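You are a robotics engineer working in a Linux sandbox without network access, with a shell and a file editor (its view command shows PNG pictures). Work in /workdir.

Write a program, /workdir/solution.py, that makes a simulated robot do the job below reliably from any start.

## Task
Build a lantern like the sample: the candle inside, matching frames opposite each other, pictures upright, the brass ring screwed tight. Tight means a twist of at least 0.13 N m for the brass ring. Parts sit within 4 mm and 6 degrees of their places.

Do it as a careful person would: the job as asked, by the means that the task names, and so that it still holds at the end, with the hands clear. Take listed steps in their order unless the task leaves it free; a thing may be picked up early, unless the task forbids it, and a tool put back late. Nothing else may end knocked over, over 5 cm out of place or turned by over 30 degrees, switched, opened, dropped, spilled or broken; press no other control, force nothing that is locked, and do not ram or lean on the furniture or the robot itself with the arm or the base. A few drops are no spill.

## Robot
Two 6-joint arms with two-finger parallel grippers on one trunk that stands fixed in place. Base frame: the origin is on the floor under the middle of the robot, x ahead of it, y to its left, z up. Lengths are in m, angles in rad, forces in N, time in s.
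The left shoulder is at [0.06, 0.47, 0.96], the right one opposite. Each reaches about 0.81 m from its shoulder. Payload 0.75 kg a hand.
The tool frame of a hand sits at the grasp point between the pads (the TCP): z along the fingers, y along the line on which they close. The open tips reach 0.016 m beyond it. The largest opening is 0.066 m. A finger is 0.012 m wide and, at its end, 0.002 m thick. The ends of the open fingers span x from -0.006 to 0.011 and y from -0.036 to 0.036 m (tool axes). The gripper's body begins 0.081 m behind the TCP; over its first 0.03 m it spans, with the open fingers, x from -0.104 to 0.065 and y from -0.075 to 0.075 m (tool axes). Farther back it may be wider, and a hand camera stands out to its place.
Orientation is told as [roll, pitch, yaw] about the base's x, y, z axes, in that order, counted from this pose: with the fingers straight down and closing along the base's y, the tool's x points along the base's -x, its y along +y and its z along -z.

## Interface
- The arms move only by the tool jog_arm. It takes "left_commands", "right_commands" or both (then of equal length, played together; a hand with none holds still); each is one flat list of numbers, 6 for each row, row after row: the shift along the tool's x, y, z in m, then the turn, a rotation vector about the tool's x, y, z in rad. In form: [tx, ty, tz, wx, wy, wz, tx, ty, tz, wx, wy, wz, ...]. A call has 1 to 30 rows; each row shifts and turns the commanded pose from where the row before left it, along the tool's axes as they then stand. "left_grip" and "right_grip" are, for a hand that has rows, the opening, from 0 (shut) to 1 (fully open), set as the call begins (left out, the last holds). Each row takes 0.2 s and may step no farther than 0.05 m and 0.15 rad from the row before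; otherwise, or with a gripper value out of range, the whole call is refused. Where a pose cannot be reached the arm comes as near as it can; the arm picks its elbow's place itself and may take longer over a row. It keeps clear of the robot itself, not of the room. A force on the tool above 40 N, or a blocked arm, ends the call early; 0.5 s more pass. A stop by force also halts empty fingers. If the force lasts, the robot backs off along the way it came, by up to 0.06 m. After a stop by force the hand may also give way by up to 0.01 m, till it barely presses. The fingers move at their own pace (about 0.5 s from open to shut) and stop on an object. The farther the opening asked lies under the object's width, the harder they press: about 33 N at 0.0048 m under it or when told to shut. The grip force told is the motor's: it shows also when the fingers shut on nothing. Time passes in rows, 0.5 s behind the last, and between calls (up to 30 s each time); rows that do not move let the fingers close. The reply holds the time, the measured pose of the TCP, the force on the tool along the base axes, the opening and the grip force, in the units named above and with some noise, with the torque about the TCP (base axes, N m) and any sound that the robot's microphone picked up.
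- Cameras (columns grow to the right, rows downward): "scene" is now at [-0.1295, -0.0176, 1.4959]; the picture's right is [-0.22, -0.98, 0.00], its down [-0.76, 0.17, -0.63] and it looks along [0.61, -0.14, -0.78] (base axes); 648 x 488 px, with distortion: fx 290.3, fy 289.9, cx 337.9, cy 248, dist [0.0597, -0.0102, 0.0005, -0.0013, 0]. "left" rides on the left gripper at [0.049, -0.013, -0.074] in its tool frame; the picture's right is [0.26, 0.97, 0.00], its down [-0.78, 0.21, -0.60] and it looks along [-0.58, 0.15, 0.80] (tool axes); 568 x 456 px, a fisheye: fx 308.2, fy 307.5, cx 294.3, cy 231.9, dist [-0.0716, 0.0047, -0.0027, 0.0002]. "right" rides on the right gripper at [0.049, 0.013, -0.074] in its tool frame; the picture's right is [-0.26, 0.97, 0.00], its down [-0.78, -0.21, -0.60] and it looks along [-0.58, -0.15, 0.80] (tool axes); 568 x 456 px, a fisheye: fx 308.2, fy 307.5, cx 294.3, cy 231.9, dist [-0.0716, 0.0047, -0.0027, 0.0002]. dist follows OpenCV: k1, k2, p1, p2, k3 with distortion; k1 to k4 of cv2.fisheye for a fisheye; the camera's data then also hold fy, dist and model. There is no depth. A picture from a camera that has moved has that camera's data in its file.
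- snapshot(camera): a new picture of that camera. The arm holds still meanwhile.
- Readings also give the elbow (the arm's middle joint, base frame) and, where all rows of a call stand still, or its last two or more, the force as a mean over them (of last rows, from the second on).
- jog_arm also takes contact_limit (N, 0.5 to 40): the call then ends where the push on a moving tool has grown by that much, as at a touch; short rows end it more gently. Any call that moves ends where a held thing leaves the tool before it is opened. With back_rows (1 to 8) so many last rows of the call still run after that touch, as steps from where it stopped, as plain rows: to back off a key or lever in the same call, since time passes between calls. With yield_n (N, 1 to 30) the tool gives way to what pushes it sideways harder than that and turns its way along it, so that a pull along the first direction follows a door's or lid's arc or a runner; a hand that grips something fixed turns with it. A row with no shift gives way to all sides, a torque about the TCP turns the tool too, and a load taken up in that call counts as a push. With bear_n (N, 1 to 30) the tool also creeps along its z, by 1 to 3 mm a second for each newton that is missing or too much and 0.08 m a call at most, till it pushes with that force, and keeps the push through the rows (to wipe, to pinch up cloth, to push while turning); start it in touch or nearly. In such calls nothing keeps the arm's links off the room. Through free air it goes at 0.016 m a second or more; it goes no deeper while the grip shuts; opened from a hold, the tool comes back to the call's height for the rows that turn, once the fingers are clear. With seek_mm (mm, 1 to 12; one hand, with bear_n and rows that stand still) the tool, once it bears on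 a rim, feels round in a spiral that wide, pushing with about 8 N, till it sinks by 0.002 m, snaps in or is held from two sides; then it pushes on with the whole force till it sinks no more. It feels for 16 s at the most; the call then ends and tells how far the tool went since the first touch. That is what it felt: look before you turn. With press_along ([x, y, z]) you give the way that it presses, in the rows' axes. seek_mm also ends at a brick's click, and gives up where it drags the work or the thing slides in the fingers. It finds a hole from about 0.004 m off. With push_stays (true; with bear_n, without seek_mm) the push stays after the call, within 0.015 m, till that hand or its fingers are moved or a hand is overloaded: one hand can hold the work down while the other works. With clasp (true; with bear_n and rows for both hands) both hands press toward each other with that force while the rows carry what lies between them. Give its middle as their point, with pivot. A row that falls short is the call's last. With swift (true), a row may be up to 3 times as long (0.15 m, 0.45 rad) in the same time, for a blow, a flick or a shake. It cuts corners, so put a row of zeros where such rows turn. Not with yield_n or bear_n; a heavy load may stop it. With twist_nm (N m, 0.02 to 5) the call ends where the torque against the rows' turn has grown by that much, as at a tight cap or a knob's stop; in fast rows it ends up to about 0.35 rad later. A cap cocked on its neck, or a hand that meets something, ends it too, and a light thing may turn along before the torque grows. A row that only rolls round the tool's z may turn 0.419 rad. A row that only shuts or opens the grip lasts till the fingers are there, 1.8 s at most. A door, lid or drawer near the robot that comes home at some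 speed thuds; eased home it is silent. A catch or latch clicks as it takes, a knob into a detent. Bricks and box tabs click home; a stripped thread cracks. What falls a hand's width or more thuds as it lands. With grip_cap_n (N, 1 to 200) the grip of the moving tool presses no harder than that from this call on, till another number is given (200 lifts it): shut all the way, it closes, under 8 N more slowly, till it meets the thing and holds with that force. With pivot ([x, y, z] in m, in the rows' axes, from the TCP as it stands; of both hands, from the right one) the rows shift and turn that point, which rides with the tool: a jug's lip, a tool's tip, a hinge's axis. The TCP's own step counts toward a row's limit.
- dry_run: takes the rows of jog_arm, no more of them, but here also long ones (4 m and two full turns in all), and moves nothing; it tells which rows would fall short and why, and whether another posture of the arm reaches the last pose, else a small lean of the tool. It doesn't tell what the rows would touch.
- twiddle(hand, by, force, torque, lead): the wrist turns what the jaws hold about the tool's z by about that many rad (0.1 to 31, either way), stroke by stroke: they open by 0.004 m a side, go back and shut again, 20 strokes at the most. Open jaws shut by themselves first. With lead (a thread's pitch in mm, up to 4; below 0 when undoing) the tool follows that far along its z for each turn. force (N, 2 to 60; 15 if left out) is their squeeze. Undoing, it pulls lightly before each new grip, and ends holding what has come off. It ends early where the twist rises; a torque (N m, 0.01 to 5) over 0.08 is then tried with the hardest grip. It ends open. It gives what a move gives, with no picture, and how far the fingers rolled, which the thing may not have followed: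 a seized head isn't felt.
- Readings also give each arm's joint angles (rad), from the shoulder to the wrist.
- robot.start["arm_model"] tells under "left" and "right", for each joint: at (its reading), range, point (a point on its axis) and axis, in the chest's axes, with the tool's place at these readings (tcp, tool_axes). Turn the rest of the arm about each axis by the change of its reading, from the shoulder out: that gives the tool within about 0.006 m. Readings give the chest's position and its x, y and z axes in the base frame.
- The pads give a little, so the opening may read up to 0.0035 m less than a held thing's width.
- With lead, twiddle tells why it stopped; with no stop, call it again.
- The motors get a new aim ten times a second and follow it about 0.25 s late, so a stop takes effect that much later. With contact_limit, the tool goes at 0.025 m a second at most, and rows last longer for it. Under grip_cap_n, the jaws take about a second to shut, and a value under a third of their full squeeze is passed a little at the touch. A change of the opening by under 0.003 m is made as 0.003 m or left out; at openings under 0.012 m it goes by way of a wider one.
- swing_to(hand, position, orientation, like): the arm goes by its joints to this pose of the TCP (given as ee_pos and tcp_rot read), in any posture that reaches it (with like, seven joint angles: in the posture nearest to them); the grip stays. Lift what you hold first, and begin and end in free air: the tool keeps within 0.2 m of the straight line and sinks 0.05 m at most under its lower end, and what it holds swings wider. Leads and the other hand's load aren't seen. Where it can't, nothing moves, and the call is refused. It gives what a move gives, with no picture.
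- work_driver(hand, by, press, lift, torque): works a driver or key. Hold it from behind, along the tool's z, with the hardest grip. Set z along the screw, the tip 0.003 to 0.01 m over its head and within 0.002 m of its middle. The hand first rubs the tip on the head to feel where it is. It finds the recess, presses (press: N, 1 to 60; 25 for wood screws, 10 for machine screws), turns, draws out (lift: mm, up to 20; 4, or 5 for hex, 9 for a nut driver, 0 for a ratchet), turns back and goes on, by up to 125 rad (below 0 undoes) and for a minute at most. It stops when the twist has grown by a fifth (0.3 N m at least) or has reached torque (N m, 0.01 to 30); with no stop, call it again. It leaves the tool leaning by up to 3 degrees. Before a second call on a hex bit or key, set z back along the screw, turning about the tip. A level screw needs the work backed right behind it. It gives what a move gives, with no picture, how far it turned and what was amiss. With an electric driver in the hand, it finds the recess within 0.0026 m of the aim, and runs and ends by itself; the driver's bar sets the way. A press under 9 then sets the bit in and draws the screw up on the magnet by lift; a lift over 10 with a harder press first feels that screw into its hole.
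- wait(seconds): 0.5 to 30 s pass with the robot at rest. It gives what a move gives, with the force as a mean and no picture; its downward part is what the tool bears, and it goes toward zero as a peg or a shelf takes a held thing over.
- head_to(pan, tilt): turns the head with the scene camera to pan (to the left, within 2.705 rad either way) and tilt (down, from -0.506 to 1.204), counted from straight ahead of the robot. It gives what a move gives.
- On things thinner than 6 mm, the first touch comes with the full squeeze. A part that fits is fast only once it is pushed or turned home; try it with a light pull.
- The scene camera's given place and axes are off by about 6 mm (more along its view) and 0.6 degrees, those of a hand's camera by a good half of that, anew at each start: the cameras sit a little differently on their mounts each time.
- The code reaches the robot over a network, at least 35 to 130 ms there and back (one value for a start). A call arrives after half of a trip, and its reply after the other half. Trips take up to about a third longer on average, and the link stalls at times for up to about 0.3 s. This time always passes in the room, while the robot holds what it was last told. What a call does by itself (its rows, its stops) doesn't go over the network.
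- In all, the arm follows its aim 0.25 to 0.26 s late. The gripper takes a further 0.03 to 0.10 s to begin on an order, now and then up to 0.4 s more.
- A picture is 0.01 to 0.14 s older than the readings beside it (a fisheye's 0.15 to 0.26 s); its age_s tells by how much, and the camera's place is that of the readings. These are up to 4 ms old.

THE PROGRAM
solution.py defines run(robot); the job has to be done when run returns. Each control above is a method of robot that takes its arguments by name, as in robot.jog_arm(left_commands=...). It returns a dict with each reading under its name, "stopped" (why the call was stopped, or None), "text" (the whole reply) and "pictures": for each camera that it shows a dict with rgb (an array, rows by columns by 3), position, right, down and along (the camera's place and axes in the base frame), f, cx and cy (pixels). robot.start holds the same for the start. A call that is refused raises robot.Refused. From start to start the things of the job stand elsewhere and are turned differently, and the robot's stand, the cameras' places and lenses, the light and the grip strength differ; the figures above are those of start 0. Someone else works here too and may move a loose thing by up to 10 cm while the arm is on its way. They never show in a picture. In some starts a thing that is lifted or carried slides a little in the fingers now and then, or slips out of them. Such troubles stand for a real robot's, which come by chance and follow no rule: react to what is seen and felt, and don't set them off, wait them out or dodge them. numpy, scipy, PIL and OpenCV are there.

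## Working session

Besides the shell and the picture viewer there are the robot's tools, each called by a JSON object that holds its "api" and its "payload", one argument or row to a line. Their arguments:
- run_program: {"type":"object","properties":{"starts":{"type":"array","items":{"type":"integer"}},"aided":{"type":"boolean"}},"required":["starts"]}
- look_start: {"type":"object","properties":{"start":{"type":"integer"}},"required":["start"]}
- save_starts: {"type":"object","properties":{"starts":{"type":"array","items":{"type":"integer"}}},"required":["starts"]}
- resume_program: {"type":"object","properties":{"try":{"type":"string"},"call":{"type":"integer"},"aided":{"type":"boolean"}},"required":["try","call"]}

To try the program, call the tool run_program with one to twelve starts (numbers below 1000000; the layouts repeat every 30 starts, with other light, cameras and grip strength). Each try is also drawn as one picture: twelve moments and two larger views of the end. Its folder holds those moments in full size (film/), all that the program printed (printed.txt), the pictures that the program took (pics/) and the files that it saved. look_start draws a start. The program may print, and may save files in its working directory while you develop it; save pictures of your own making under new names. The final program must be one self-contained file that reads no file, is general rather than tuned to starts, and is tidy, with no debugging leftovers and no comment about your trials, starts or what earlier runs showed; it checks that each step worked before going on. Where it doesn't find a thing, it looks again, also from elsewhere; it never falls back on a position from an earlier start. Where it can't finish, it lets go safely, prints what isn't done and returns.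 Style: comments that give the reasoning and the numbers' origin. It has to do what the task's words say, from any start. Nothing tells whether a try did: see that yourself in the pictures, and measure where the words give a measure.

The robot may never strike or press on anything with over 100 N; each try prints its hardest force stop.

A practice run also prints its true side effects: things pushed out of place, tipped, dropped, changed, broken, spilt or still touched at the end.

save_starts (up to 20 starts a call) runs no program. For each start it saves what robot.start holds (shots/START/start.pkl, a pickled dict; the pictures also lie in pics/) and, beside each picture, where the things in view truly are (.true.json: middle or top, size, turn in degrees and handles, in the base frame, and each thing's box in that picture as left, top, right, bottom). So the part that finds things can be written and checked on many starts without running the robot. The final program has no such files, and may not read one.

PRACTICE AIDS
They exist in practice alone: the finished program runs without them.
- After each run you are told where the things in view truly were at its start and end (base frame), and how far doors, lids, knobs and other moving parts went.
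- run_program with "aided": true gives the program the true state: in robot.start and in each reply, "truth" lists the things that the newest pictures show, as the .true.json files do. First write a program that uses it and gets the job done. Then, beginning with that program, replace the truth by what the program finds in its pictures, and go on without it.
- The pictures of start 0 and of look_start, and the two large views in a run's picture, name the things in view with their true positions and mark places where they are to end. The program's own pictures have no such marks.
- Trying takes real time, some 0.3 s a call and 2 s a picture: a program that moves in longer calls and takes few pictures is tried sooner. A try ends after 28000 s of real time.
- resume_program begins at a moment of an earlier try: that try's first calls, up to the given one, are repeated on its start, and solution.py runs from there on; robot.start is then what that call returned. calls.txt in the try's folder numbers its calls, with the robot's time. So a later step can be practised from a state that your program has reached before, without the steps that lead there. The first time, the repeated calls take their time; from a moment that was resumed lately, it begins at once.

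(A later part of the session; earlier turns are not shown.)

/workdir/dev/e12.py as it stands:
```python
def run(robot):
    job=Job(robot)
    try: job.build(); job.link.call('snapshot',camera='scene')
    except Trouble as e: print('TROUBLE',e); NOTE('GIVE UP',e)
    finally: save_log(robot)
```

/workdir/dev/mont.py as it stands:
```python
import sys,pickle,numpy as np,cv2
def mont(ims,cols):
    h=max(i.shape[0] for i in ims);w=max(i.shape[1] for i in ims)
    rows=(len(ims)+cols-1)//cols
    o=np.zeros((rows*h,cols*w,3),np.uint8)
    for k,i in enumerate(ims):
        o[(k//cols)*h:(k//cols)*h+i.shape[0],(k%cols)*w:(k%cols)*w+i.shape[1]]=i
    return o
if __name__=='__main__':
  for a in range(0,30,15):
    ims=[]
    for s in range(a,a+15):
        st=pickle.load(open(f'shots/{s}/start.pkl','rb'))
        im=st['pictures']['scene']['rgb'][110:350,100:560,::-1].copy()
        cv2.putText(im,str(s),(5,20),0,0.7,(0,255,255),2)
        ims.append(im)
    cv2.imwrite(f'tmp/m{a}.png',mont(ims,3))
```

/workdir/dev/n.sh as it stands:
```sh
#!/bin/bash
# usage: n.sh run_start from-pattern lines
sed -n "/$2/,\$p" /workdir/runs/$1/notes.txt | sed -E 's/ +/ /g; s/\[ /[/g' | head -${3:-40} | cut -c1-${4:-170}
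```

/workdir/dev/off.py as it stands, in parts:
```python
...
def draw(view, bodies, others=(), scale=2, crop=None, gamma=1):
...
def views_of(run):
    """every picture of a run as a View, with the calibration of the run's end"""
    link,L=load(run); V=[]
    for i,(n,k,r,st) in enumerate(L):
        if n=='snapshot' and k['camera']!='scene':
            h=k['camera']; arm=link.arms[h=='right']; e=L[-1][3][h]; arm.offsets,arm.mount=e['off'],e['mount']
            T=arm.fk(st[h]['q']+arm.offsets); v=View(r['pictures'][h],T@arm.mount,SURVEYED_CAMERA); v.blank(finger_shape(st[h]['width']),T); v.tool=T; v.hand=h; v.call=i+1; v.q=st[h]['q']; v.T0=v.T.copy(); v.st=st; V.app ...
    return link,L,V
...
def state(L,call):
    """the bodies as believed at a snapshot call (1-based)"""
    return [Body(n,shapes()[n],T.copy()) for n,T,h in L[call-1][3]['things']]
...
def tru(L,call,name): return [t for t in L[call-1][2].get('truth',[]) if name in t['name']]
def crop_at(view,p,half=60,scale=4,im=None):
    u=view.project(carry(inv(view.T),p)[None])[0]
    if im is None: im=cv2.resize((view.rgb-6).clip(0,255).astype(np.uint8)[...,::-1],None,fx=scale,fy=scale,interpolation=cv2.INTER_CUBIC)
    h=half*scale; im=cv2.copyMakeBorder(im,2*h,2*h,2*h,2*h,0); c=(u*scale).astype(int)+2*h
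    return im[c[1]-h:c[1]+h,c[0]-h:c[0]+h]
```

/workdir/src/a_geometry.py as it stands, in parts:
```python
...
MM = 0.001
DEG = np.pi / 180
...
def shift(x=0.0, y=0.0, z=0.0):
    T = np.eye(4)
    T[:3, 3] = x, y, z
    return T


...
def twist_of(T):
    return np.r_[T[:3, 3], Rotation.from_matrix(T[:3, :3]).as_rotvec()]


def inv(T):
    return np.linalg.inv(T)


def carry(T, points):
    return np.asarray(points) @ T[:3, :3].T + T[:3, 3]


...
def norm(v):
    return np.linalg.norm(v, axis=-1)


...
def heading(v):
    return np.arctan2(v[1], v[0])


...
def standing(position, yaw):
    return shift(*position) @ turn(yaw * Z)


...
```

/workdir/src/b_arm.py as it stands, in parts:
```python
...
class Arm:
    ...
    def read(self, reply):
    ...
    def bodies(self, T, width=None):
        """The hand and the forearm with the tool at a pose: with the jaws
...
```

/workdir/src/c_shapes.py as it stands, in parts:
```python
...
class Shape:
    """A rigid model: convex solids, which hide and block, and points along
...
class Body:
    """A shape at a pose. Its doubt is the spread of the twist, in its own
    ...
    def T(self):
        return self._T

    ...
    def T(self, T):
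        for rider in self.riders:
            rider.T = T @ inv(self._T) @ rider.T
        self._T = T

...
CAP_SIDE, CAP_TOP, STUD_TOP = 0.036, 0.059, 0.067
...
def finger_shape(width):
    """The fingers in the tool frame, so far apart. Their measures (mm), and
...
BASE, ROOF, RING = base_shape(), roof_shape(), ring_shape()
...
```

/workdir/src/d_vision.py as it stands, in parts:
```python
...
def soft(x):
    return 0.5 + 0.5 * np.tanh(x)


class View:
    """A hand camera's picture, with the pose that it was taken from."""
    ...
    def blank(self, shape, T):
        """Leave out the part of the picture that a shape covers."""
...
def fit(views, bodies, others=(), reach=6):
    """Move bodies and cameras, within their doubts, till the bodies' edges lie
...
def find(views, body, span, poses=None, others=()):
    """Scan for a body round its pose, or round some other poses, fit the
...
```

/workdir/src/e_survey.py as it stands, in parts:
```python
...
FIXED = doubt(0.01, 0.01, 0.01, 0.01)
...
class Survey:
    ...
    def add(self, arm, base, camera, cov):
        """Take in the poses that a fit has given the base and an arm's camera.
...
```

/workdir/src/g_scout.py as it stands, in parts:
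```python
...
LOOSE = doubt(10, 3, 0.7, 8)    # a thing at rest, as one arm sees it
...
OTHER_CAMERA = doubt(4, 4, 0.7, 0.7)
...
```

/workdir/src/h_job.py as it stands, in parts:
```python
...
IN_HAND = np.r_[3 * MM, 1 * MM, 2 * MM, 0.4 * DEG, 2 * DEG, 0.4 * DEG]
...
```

View /workdir/tmp/a.png

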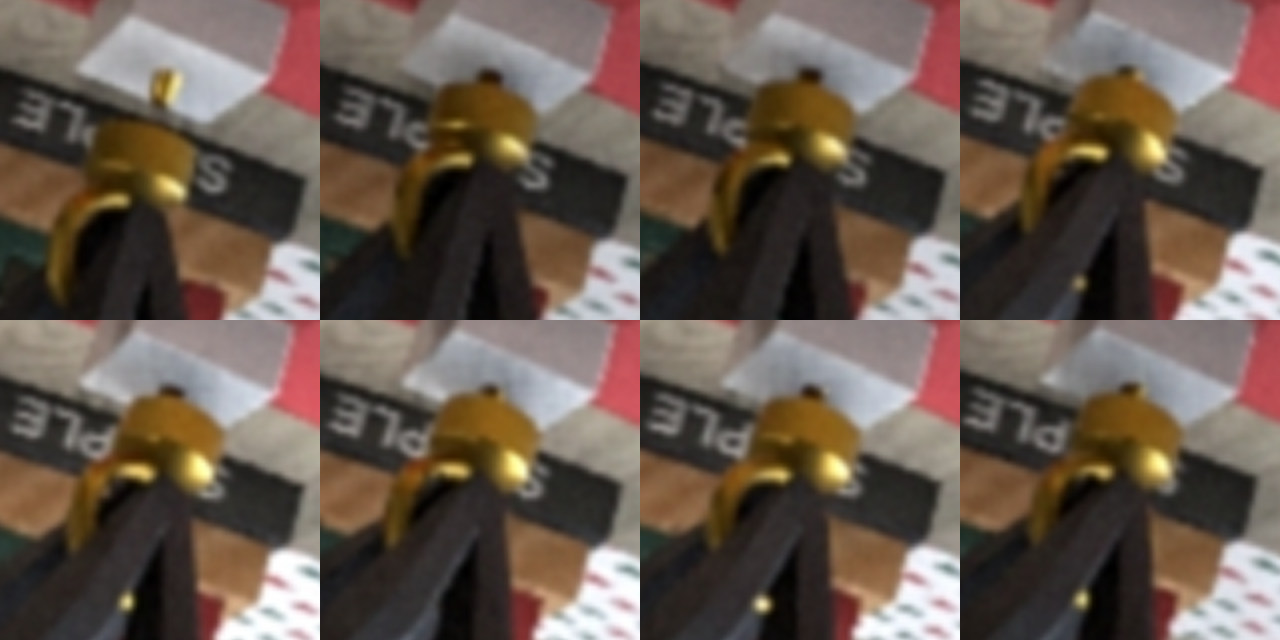

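```bash
cd /workdir && dev/n.sh 017_start31 "^.276. sight" 24 150; echo; grep -E "try|seen|TROUBLE" runs/017_start35/notes.txt | sed -E 's/ +/ /g' | cut -c1-100 | tail -24; for s in 33 34; do grep -E "seen|stroke|tight|TROUBLE|!!" runs/017_start$s/notes.txt | sed -E 's/ +/ /g' | cut -c1-190; done
```

```text
[276] sight 0.57 [-0.85 -0.39 0.12 -6.87 12.98 -3.58] 0.94 [-0.1 1.1 -0.65 5.23 -3.36 0.37] [1.95 4.01 5.36]
[279] hover [0.1 1.39 1.65 4.05 -1.98 0.13]
[280] try 7 [-1.46 0.53 -0.05 -0.81 9.7 5.53]
[284] sight 0.6 [0.26 -0.34 0.63 7.37 -14.09 1.73] 0.91 [0.96 -0.48 0.02 -4.9 0.26 0.81] [2.77 3.87 5.33]
[284] seen [-0.24 0.43 0.57 6.61 -4.38 7.23]
[289] sight 0.54 [-0.27 -0.49 -0.42 -1.73 -3.34 2.78] 0.94 [-0.31 0.75 -0.3 1.17 -1.87 1.99] [2.27 2.95 5.04]
[292] hover [0.52 -0.44 0.23 3.49 -2.17 2.79]
[293] try 8 [-2.11 -1.37 0.18 -6.57 6.15 0.27]
[297] sight 0.56 [-0.56 -0.64 1.25 5.79 -12.67 2.54] 0.92 [0.4 -0.83 0.69 2.44 2.22 -2.23] [1.94 5.05 6.22]
[297] seen [-1.76 -2.7 0.75 -0.78 -6.52 2.83]
[302] sight 0.57 [-1.21 -0.9 -0.15 -11.14 51.96 -2.08] 0.92 [0.2 0.95 -0.56 -0.27 -4.41 2.32] [1.37 3.36 5.17]
[305] hover [0.98 -0.4 2.1 -1.87 0.56 1.02]
[306] try 9 [1.69 -0.54 -3.6 -2.52 -1.39 4.26]
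[310] sight 0.59 [0.33 -0.02 0.42 -9.5 -43.83 -2.18] 0.92 [-0.8 0.34 0.16 0.56 2.61 -3.57] [2.9 4.44 6.21]
[310] seen [1.34 -0.53 -3.35 -11.93 -45.24 2.13]
[311] TROUBLE the ring does not go on the stud
[321] TROUBLE the roof is not where it was
[328] match roof 0.25 [455.74 -448.9 755.37]
[331] match roof 0.19 [448.24 -428.34 756.89]
[334] match roof 0.15 [231.54 -317.09 757.91]
[334] TROUBLE the left arm finds no place to look from
[339] match roof 0.25 [454.46 -446.61 755.32]
[342] match roof 0.27 [460.12 -459.81 758.51]
[345] match roof 0.15 [230.93 -316.43 758.26]

[193] seen [ 0.39 -1.18 1.44 -18.96 -50.38 0.87]
[202] try 1 [-0.71 -0.34 0.39 -0.77 3.08 1.39]
[206] seen [ -0.24 -1.01 0.79 -2.26 -20.38 2.24]
[215] try 2 [-0.86 0.12 0.65 -1.31 4.09 5.56]
[219] seen [ 0.21 -0.61 1.34 -5.46 -12.46 4.71]
[228] try 3 [-0.85 -0.4 0.37 -0.93 3.81 -0.82]
[232] seen [ 0.17 -1.24 1.21 -4.56 -15.96 2.06]
[241] try 4 [ 0.66 -0.41 -3.49 0.79 -0.68 2.27]
[245] seen [ 1.15 -0.44 -3.21 -15.88 -1.97 1.99]
[254] try 5 [-0.74 0.57 -3.38 1.44 0.33 0.78]
[258] seen [ 1.2 -0.91 -2.79 4.16 16.42 3.29]
[267] try 6 [ 0.69 0.37 -4.48 -1.86 3.11 -1.01]
[271] seen [ 2. -1.27 -2.95 -0.85 -44.06 -3.88]
[280] try 7 [-1.34 -0.89 -2.32 -9.77 6.08 3.43]
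[284] seen [ 1.67 -1.62 -3.02 -3.64 20.83 3.8 ]
[293] try 8 [-0.66 -0.69 -4.2 -3.24 0.94 4.4 ]
[297] seen [ 2.4 -1.05 -2.3 5.97 60.25 -0.32]
[306] try 9 [ 0.04 0.62 -1.91 -0.44 3.02 -1.47]
[310] seen [ 2.12 -1.37 -3.2 0.93 63.22 -4.88]
[311] TROUBLE the ring does not go on the stud
[321] TROUBLE the roof is not where it was
[343] TROUBLE the roof is not to be seen
[362] TROUBLE the roof is not to be seen
[362] GIVE UP the roof is not to be seen
[195] seen [ 0.04 0.13 -2.93 0.55 -3.05 -2.28]
[195] stroke 0 height 5.1 [ 338.52 -442.19] 0.7
[226] stroke 1 height 3.8 [ 339.58 -441.9 ] 0.7
[251] stroke 2 height 2.9 [ 339.29 -440.67] 1.0
[276] stroke 3 height 2.3 [ 340.35 -440.71] 0.9
[301] stroke 4 height 1.6 [ 341.42 -439.11] 1.0
[326] stroke 5 height 0.8 [ 343.17 -439.2 ] 0.8
[351] stroke 6 height 0.7 [ 343.01 -438.11] 0.9
[376] stroke 7 height 0.3 [ 342.26 -439.03] 1.0
[389] tight [ -0.12 -0.1 58.64 -0.34 -7.38 -434.7 ]
[175] !! jog_arm ["right joints allow a turn about the tool's z of: [3.491, -2.443]", 'stopped in row 3 (right hand): the held thing left the tool; the commanded pose is now the measured one
[175] TROUBLE the right arm was stopped on its way
[187] TROUBLE the jaws have missed the ring
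[218] seen [ 0.19 0.11 -3.31 4.63 -13.8 0.65]
[218] stroke 0 height 4.7 [ 440.76 -391.51] 2.0
[249] stroke 1 height 2.2 [ 441.72 -392.41] 0.3
[274] stroke 2 height 1.4 [ 441.83 -391.79] 0.3
[299] stroke 3 height 0.7 [ 441.69 -392.15] 0.2
[324] stroke 4 height 0.2 [ 442.11 -393.71] 0.4
[349] stroke 5 height 0.1 [ 441.84 -393.86] 0.3
[374] stroke 6 height -0.3 [ 444.03 -392.91] 0.1
[399] stroke 7 height -0.8 [ 443.19 -393.79] 0.5
[411] tight [ -0.04 -0.07 58.19 4.32 -5.84 -329.94]
[795] TROUBLE the base is not where it was
[850] TROUBLE the base is not where it was
[928] TROUBLE the base is not where it was
[1005] TROUBLE the base is not where it was
```

```bash
cd /workdir && dev/n.sh 017_start34 "^.16[0-9]. " 26 150; for s in 33 34; do echo; grep -B4 "tight" runs/017_start$s/notes.txt | head -0; grep " roll" runs/017_start$s/notes.txt | tail -16 | sed -E 's/ +/ /g' | cut -c1-120; done; grep -h " roll" runs/017_start3[34]/notes.txt | awk '{print $7}' | sort -n | uniq -c | tr '\n' ';'
```

```text
[165] match ring 0.78 [-0.86 -0.26 -0.87 42.89 252.96 4.53]
[165] ring [477.26 -265.24 777.28] 0.5231503436620251
[169] match ring 0.61 [0.66 0.72 -1.54 22.17 13.36 -22.18]
[172] take miss [1.29 0.21 1.88 -4.23 6.3 -1.22]
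[173] width 0.0143 20.5
[175] !! jog_arm ["right joints allow a turn about the tool's z of: [3.491, -2.443]", 'stopped in row 3 (right hand): the held thing left the tool; th
[175] TROUBLE the right arm was stopped on its way
[181] match ring 0.64 [0.82 -0.18 -0.99 22.13 17.65 -1.68]
[184] take miss [0.78 -0.41 3.06 -3.77 10.07 -3.78]
[185] width 0.0136 22.1
[187] TROUBLE the jaws have missed the ring
[193] match ring 0.63 [0.13 0.78 -0.36 24.64 0.96 -9.5 ]
[196] take miss [1.4 0.63 3.68 -6.95 11.79 -0.83]
[197] width 0.0053 22.8
[204] sight 0.52 [-2.3 0.18 5.69 -1.72 22.63 -0.64] 0.87 [-0.03 0.54 -0.07 -5.22 -3.1 2.45] [-0.81 2.43 2.49]
[210] sight 0.51 [0.43 0.03 -0.12 -1.11 -8.69 -0.04] 0.88 [0.06 -0.01 0.11 1.96 -0.17 -1.46] [-0.25 2.59 3.6 ]
[213] hover [0.2 -0.21 2.68 -1.09 1.27 5.4 ]
[214] try 0 [0.53 0.25 -3.08 1.07 -3.35 0.19]
[218] sight 0.56 [0.12 0.45 -0.42 3.56 -10.45 0.45] 0.89 [-0.54 -0.59 -0.19 -2.53 -1.14 3.36] [-5.83 5.74 3.05]
[218] seen [0.19 0.11 -3.31 4.63 -13.8 0.65]
[218] stroke 0 height 4.7 [440.76 -391.51] 2.0
[220] roll -136 lag 11.6 0.01 0.08 [-0.9 1.3 6.1] 0.0053 [-0.17 0.42 0.77]
[221] roll -121 lag 14.4 0.01 0.07 [1.6 2.5 8.4] 0.0053 [0.22 1.25 0.88]
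[222] roll -106 lag 6.2 0.01 0.03 [1.9 1. 7.2] 0.0053 [0.41 1.35 0.79]
[223] roll -91 lag 13.0 0.01 0.05 [0.7 0.9 6.5] 0.0053 [0.71 1.46 0.8 ]
[224] roll -76 lag 7.8 0.01 0.0 [3.9 0.4 7.6] 0.0053 [0.74 0.98 0.69]

[356] roll -4 lag 2.1 -0.08 0.09 [-1.8 0.5 22.8] 0.005 [-0.33 0.02 1.42]
[357] roll 11 lag 5.9 -0.08 0.08 [-1.1 -0.8 22.4] 0.005 [-0.43 0.04 1.42]
[358] roll 26 lag 5.7 -0.08 0.07 [-1.2 0.2 20.2] 0.005 [-0.44 0.13 1.32]
[359] roll 41 lag 7.5 -0.08 0.08 [-0.1 1.2 18.3] 0.005 [-0.44 0.13 1.31]
[360] roll 56 lag 9.3 -0.08 0.06 [ 0.4 0.1 18.1] 0.005 [-0.44 0.24 1.31]
[361] roll 71 lag 9.1 -0.08 0.12 [ 0.7 1.5 17.2] 0.005 [-0.52 0.24 1.21]
[362] roll 86 lag 7.9 -0.08 0.08 [ 3.4 -0.4 18.1] 0.005 [-0.52 0.24 1.21]
[363] roll 101 lag 5.7 -0.08 0.07 [ 3. 1.1 19.2] 0.005 [-0.52 0.24 1.21]
[364] roll 116 lag 5.5 -0.08 0.09 [ 3. -0.5 19.4] 0.005 [-0.71 0.12 1.2 ]
[378] roll -50 lag 3.8 0.01 0.1 [ 1.8 -0.6 30.5] 0.005 [ 0.27 -0.28 1.17]
[379] roll -35 lag 5.6 0.01 0.04 [-0.4 -0.2 27.2] 0.005 [ 0.27 -0.28 1.17]
[380] roll -20 lag 9.4 0.01 0.05 [ 0.3 -0.2 26. ] 0.005 [ 0.17 -0.19 1.16]
[381] roll -5 lag 11.2 0.01 0.06 [ 1.2 0. 23. ] 0.005 [ 0.06 -0.07 1.18]
[382] roll 10 lag 9.0 0.01 0.13 [ 2.3 1. 22.2] 0.005 [0.06 0.04 1.18]
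[383] roll 25 lag 24.8 0.01 0.25 [ 2.2 -0.1 23.1] 0.0051 [-0.04 0.14 1.17]
[384] roll 40 lag 40.6 0.01 0.48 [ 2.6 -0.6 25.6] 0.0059 [-0.04 -0.16 1.17]

[378] roll -12 lag 12.3 0.02 0.04 [ 0.4 1.1 16.5] 0.0053 [-0.28 0.17 2.04]
[379] roll 3 lag 13.1 0.02 0.01 [ 4.3 0.4 19.3] 0.0053 [-0.37 -0.13 1.94]
[380] roll 18 lag 17.9 0.02 0.03 [ 0.9 0.1 18.6] 0.0053 [-0.37 -0.35 1.93]
[381] roll 33 lag 15.7 0.02 -0.01 [ 3.5 -0.3 20.1] 0.0053 [-0.35 -0.84 2.03]
[382] roll 48 lag 16.5 0.02 0.06 [-0.7 -0.2 18.9] 0.0053 [-0.46 -1.05 1.93]
[383] roll 63 lag 9.3 0.02 0.02 [ 0.9 -0.2 20.5] 0.0053 [-0.65 -1.25 1.92]
[384] roll 78 lag 18.1 0.02 0.04 [-0.5 0.5 18.5] 0.0053 [-0.85 -1.35 1.92]
[385] roll 93 lag 10.9 0.02 0.07 [-1.9 -0.6 16.5] 0.0053 [-1.26 -1.17 1.61]
[386] roll 108 lag 10.7 0.02 0.07 [-1.5 -1.7 18. ] 0.0053 [-1.47 -1.18 1.61]
[387] roll 123 lag 9.5 0.02 0.03 [ 1.3 0.6 21.3] 0.0053 [-1.67 -1.18 1.41]
[401] roll -42 lag 16.9 0.0 0.03 [ 5.4 0. 18.8] 0.0053 [-0.4 -0.24 1.94]
[402] roll -27 lag 16.7 0.0 0.04 [ 4.3 -1.2 19.4] 0.0053 [-0.42 -0.24 1.85]
[403] roll -12 lag 11.5 0.0 0.03 [ 3.2 -0.7 19.3] 0.0053 [-0.41 -0.21 1.96]
[404] roll 3 lag 17.3 0.0 0.07 [ 4.9 -1.2 21.1] 0.0053 [-0.51 -0.21 1.95]
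[405] roll 18 lag 19.1 0.0 0.14 [ 2.8 -1.5 20. ] 0.0053 [-0.51 -0.31 1.85]
[406] roll 33 lag 30.9 0.0 0.32 [ 5.2 -1.8 22.2] 0.0053 [-0.61 -0.31 1.75]
      1 -0.05;      3 -0.01;     12 0.0;     13 0.01;     15 0.02;     27 0.03;     17 0.04;     16 0.05;     21 0.06;     22 0.07;     20 0.08;     11 0.09;      6 0.1;      2 0.11;      2 0.12;      1 0.13;      1 0.14;      1 0.25;      1 0.32;      1 0.48;
```

```bash
cd /workdir && cat > tmp/v.py <<'E'
exec(open('/workdir/dev/off.py').read())
link,L,V=views_of('017_start34')
for v in V:
    if 160<v.call<200: print(v.call,v.hand,[(t['centre'],t['yaw'],t['tilt']) for t in tru(L,v.call,'brass')])
for c in range(170,177): print(c,L[c-1][0],L[c-1][3]['right']['tool'][:3,3]*1e3,L[c-1][2].get('right_gripper_width'),[(t['centre'],t['yaw'],t['tilt']) for t in tru(L,c,'brass')])
link,L,V=views_of('017_start33'); ims=[]
for v in V:
    if v.call in (729,731,734,736):
        B=state(L,v.call); ims.append(draw(v,[b for b in B if b.name in('roof','post','base')],[b for b in B if 'frame' in b.name],scale=1.3,gamma=.8))
cv2.imwrite('/workdir/tmp/a.png',mont(ims,2))
E
python3 tmp/v.py
```

```text
162 right [([0.472, -0.271, 0.78], -122.0, 0)]
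165 right [([0.472, -0.271, 0.78], -122.0, 0)]
169 right [([0.472, -0.271, 0.78], -122.0, 0)]
181 right [([0.472, -0.271, 0.78], -122.0, 0)]
193 right [([0.472, -0.271, 0.78], -122.0, 0)]
170 jog_arm [ 477.79 -264.79  808.82] 0.0178 [([0.472, -0.271, 0.78], -122.0, 0)]
171 jog_arm [ 475.5 -264.6  788.4] 0.0178 [([0.472, -0.271, 0.78], -122.0, 0)]
172 jog_arm [ 478.45 -263.2   781.89] 0.0182 [([0.472, -0.271, 0.78], -122.0, 0)]
173 jog_arm [ 478.73 -263.01  782.59] 0.0143 [([0.472, -0.271, 0.78], -122.0, 0)]
174 jog_arm [ 477.94 -263.53  780.27] 0.0199 [([0.472, -0.271, 0.78], -122.0, 0)]
175 jog_arm [ 480.61 -262.6   800.36] 0.0175 [([0.472, -0.271, 0.78], -122.0, 0)]
176 jog_arm [ 482.79 -261.33  858.66] 0.0175 [([0.472, -0.271, 0.78], -122.0, 0)]
```

View /workdir/tmp/a.png

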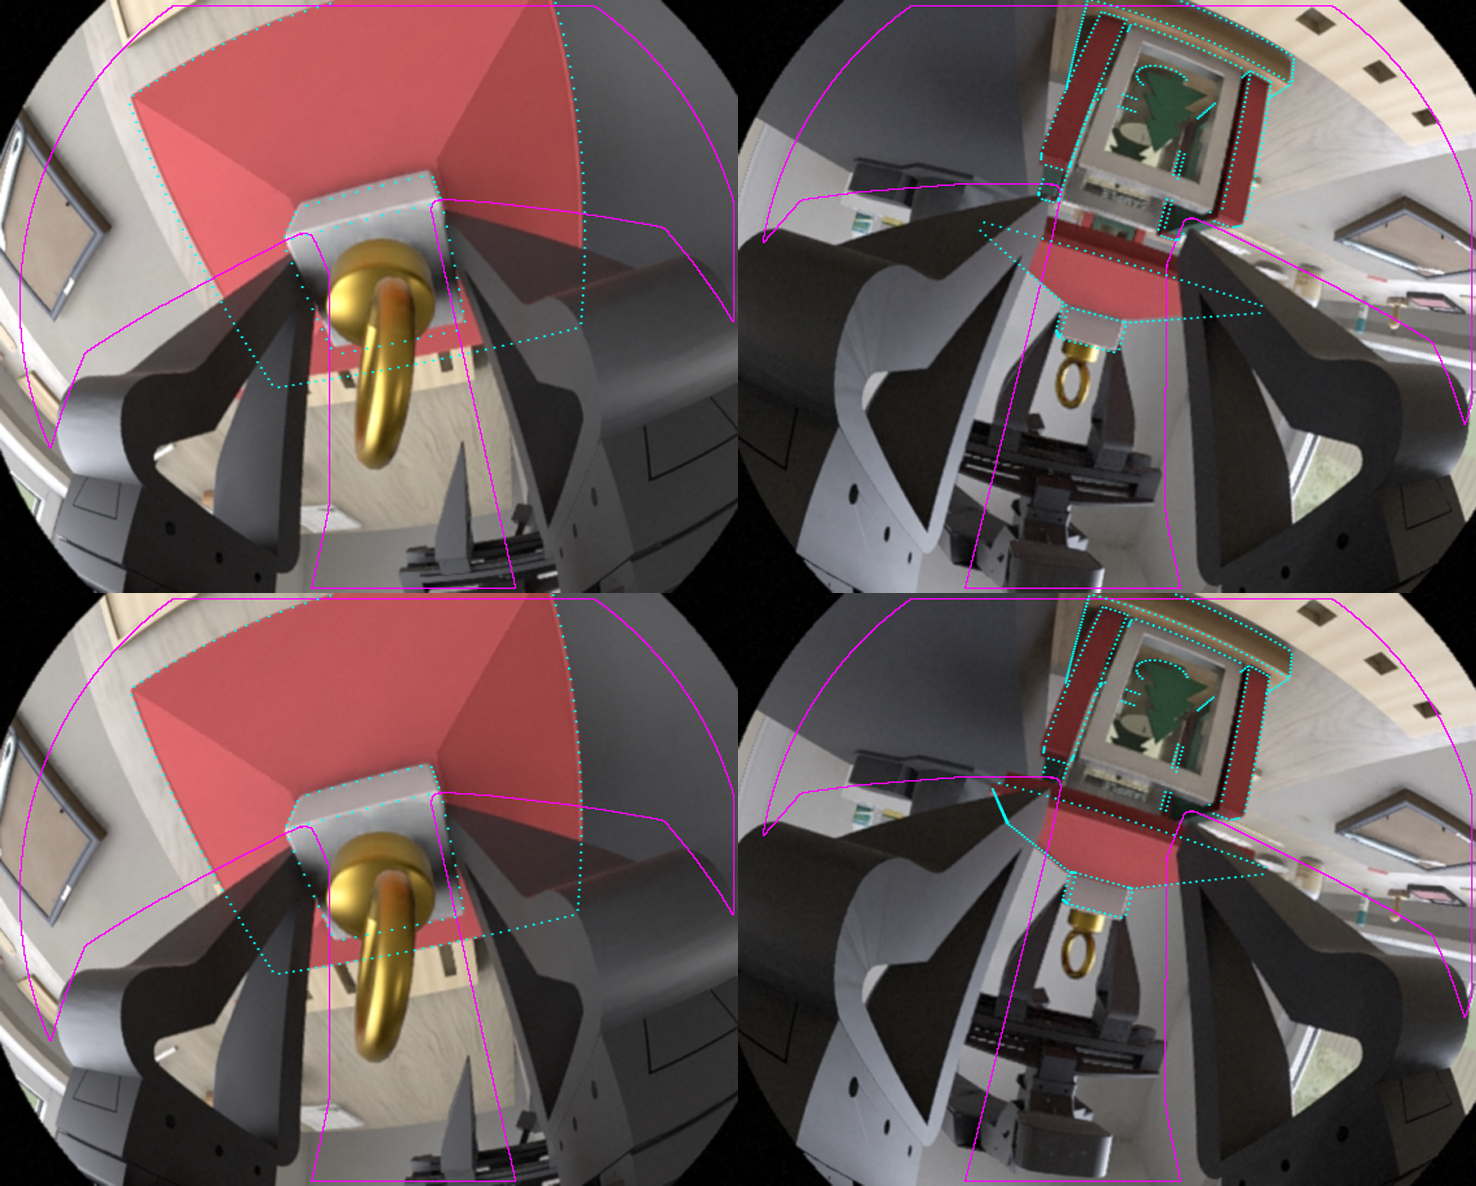

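```bash
cd /workdir
cat >> dev/off.py <<'E'
def pair(link,L,V,call):
    """own and side views of a sight whose side snapshot is this call, as the program had them"""
    out=[]
    for c,dbt in ((call-2,FIXED),(call,OTHER_CAMERA)):
        n,k,r,st=L[c-1]; h=k['camera']; arm=link.arms[h=='right']; e=st[h]; o=st['left' if h=='right' else 'right']
        v=View(r['pictures'][h],e['tool']@e['mount'],dbt); f=Body('fingers',finger_shape(e['width']+2*MM),e['tool'])
        if any(h in t[2] for t in st['things']): v.near=[f]
        else: v.blank(f.shape,f.T)
        oa=link.arms[h!='right']; oa.load=None
        for b in oa.bodies(o['tool'],max(o['width'],1e-4))[:2]:
            if norm(b.T[:3,3]-v.T[:3,3])<.6: v.blank(b.shape,b.T)
        v.st=e; out.append(v)
    return out
E
cat > tmp/v.py <<'E'
exec(open('/workdir/dev/off.py').read())
ims=[]
for run,calls in (('017_start35',(245,258)),('017_start31',(310,)),('017_start33',(195,))):
  link,L,V=views_of(run)
  for c in calls:
    own,side=pair(link,L,V,c); B=state(L,c); roof=[b for b in B if b.name=='roof'][0]; ring=[b for b in B if b.name=='ring'][0]
    roof.doubt=FIXED; T0=roof.T; find([side],roof,.012,None,[ring]); side.T,roof.T=T0@inv(roof.T)@side.T,T0; roof.doubt=LOOSE; ring.doubt=IN_HAND
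    for r in (10,5): fit([own,side],[ring,roof],[],r)
    print(run,c,twist_of(inv(standing(carry(roof.T,STUD_TOP*Z),heading(ring.T[:,0])))@ring.T)*1e3,[(t['centre'],t['tilt']) for t in tru(L,c,'brass')])
    for v,h,sc in ((own,75,3),(side,45,5)): ims.append(crop_at(v,carry(ring.T,.012*Z),h,sc,draw(v,[ring,roof],scale=sc,gamma=.8)))
cv2.imwrite('/workdir/tmp/a.png',mont(ims[::2]+ims[1::2],4))
E
python3 tmp/v.py
```

```text
017_start35 245 [  1.15  -0.44  -3.21 -15.89  -1.96  -0.02] [([0.326, -0.267, 0.842], 0)]
017_start35 258 [ 1.2  -0.91 -2.79  4.19 16.42 -0.03] [([0.327, -0.265, 0.845], 2)]
017_start31 310 [  1.34  -0.53  -3.35 -11.98 -45.22  -0.27] [([0.338, -0.332, 0.842], 0)]
017_start33 195 [ 0.04  0.13 -2.93  0.55 -3.05  0.  ] [([0.339, -0.441, 0.842], 0)]
```

View /workdir/tmp/a.png

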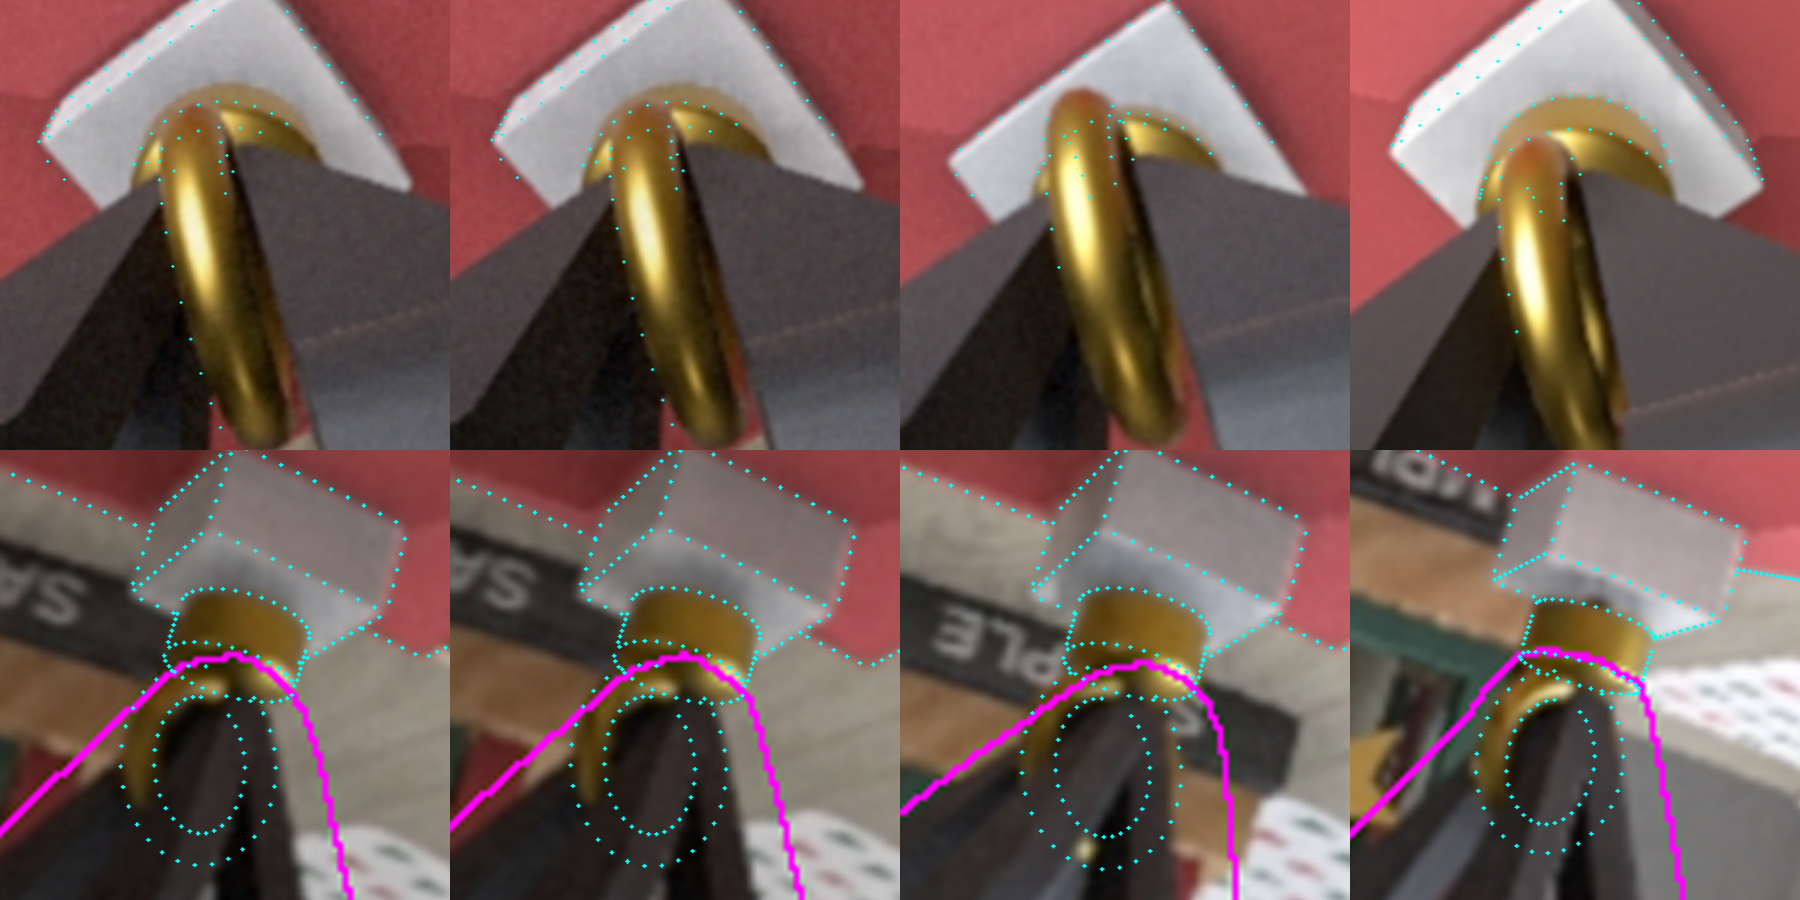

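```bash
cd /workdir && cat > tmp/v.py <<'E'
exec(open('/workdir/dev/off.py').read())
cases=[]
for run in ('017_start35','017_start31','017_start33','017_start34','016_start30','016_start37'):
  link,L,V=views_of(run); n=0
  for v in V:
    c=v.call
    if v.hand=='left' and L[c-3][0]=='snapshot' and any(t[0]=='ring' and t[2] for t in v.st['things']) and tru(L,c,'brass') and tru(L,c,'brass')[0]['centre'][2]<.8435:
        cases.append((run,c,link,L,V))
def go(lim,DB,verbose=True):
  out=[]
  for run,c,link,L,V in cases:
    for dx,dz in ((0,0),(-1.5,0),(1.5,0),(0,2),(0,-2)):
        own,side=pair(link,L,V,c); B=state(L,c); roof=[b for b in B if b.name=='roof'][0]; ring=[b for b in B if b.name=='ring'][0]
        tool=own.st['tool']; yaw=heading(ring.T[:,0])
        ring.T=standing(carry(roof.T,(STUD_TOP-.003)*Z),yaw)@shift(dx*MM,0,dz*MM)
        ring.shape=Shape().add(RING,np.eye(4))
        if lim is not None:
            n=32+2*6; ring.shape.colours=['x' if (k<32 or 64<=k<len(RING.colours)-56) else 'brass' for k in range(len(RING.colours))]
            for v in (own,side):
                r,g,b=cv2.split(cv2.log(v.rgb)); rg,gb=r-g,g-b
                v.likes['x']=(soft((gb-rg-lim)/.1)*soft((.4-abs(rg-.25))/.1)).astype(np.float32)
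        roof.doubt=FIXED; T0=roof.T; find([side],roof,.012,None,[ring]); side.T,roof.T=T0@inv(roof.T)@side.T,T0; roof.doubt=LOOSE; ring.doubt=DB
        for r in (10,5): fit([own,side],[ring,roof],[],r)
        out.append(np.r_[twist_of(inv(standing(carry(roof.T,STUD_TOP*Z),yaw))@ring.T)[[0,1,2,4]]*1e3,ring.support])
    if verbose: print(run,c,np.mean(out[-5:],0),np.std(out[-5:],0)[:3])
  out=np.array(out); print(lim,'rms',np.sqrt((out[:,:2]**2).mean(0)),'max',abs(out[:,:2]).max(0))
T=np.r_[3*MM,1*MM,2*MM,.4*DEG,.4*DEG,.4*DEG]
go(None,T); go(.1,T); go(0,T,False); go(.2,T,False)
E
python3 tmp/v.py
```

```text
017_start35 245 [ 1.14 -0.44 -3.2  -0.04  0.57] [0.   0.01 0.01]
017_start31 310 [ 1.06 -0.62 -3.18 -6.68  0.57] [0.04 0.01 0.02]
017_start33 195 [ 0.02  0.12 -2.94 -0.74  0.52] [0.   0.03 0.01]
017_start34 218 [ 0.11  0.09 -3.3  -1.43  0.59] [0.   0.   0.01]
016_start30 156 [-0.14 -0.34 -1.43  1.02  0.43] [0.8  0.44 1.04]
016_start37 168 [-0.11 -0.13 -3.8   1.56  0.43] [0.01 0.01 0.01]
None rms [0.72 0.39] max [1.14 0.87]
017_start35 245 [-0.67  1.18 -4.04 -1.09  0.64] [0. 0. 0.]
017_start31 310 [ 0.16  0.13 -3.5  -4.31  0.6 ] [0.   0.01 0.02]
017_start33 195 [ 0.07  0.08 -3.02 -1.31  0.6 ] [0.   0.   0.01]
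017_start34 218 [ 0.14  0.08 -3.33 -2.    0.65] [0.   0.   0.01]
016_start30 156 [-0.85  0.09 -0.68  1.03  0.55] [0.32 0.08 0.76]
016_start37 168 [-0.08 -0.18 -3.8   0.12  0.53] [0.   0.   0.01]
0.1 rms [0.47 0.49] max [1.08 1.18]
0 rms [0.53 0.49] max [1.09 1.18]
0.2 rms [0.69 0.31] max [1.12 0.61]
```

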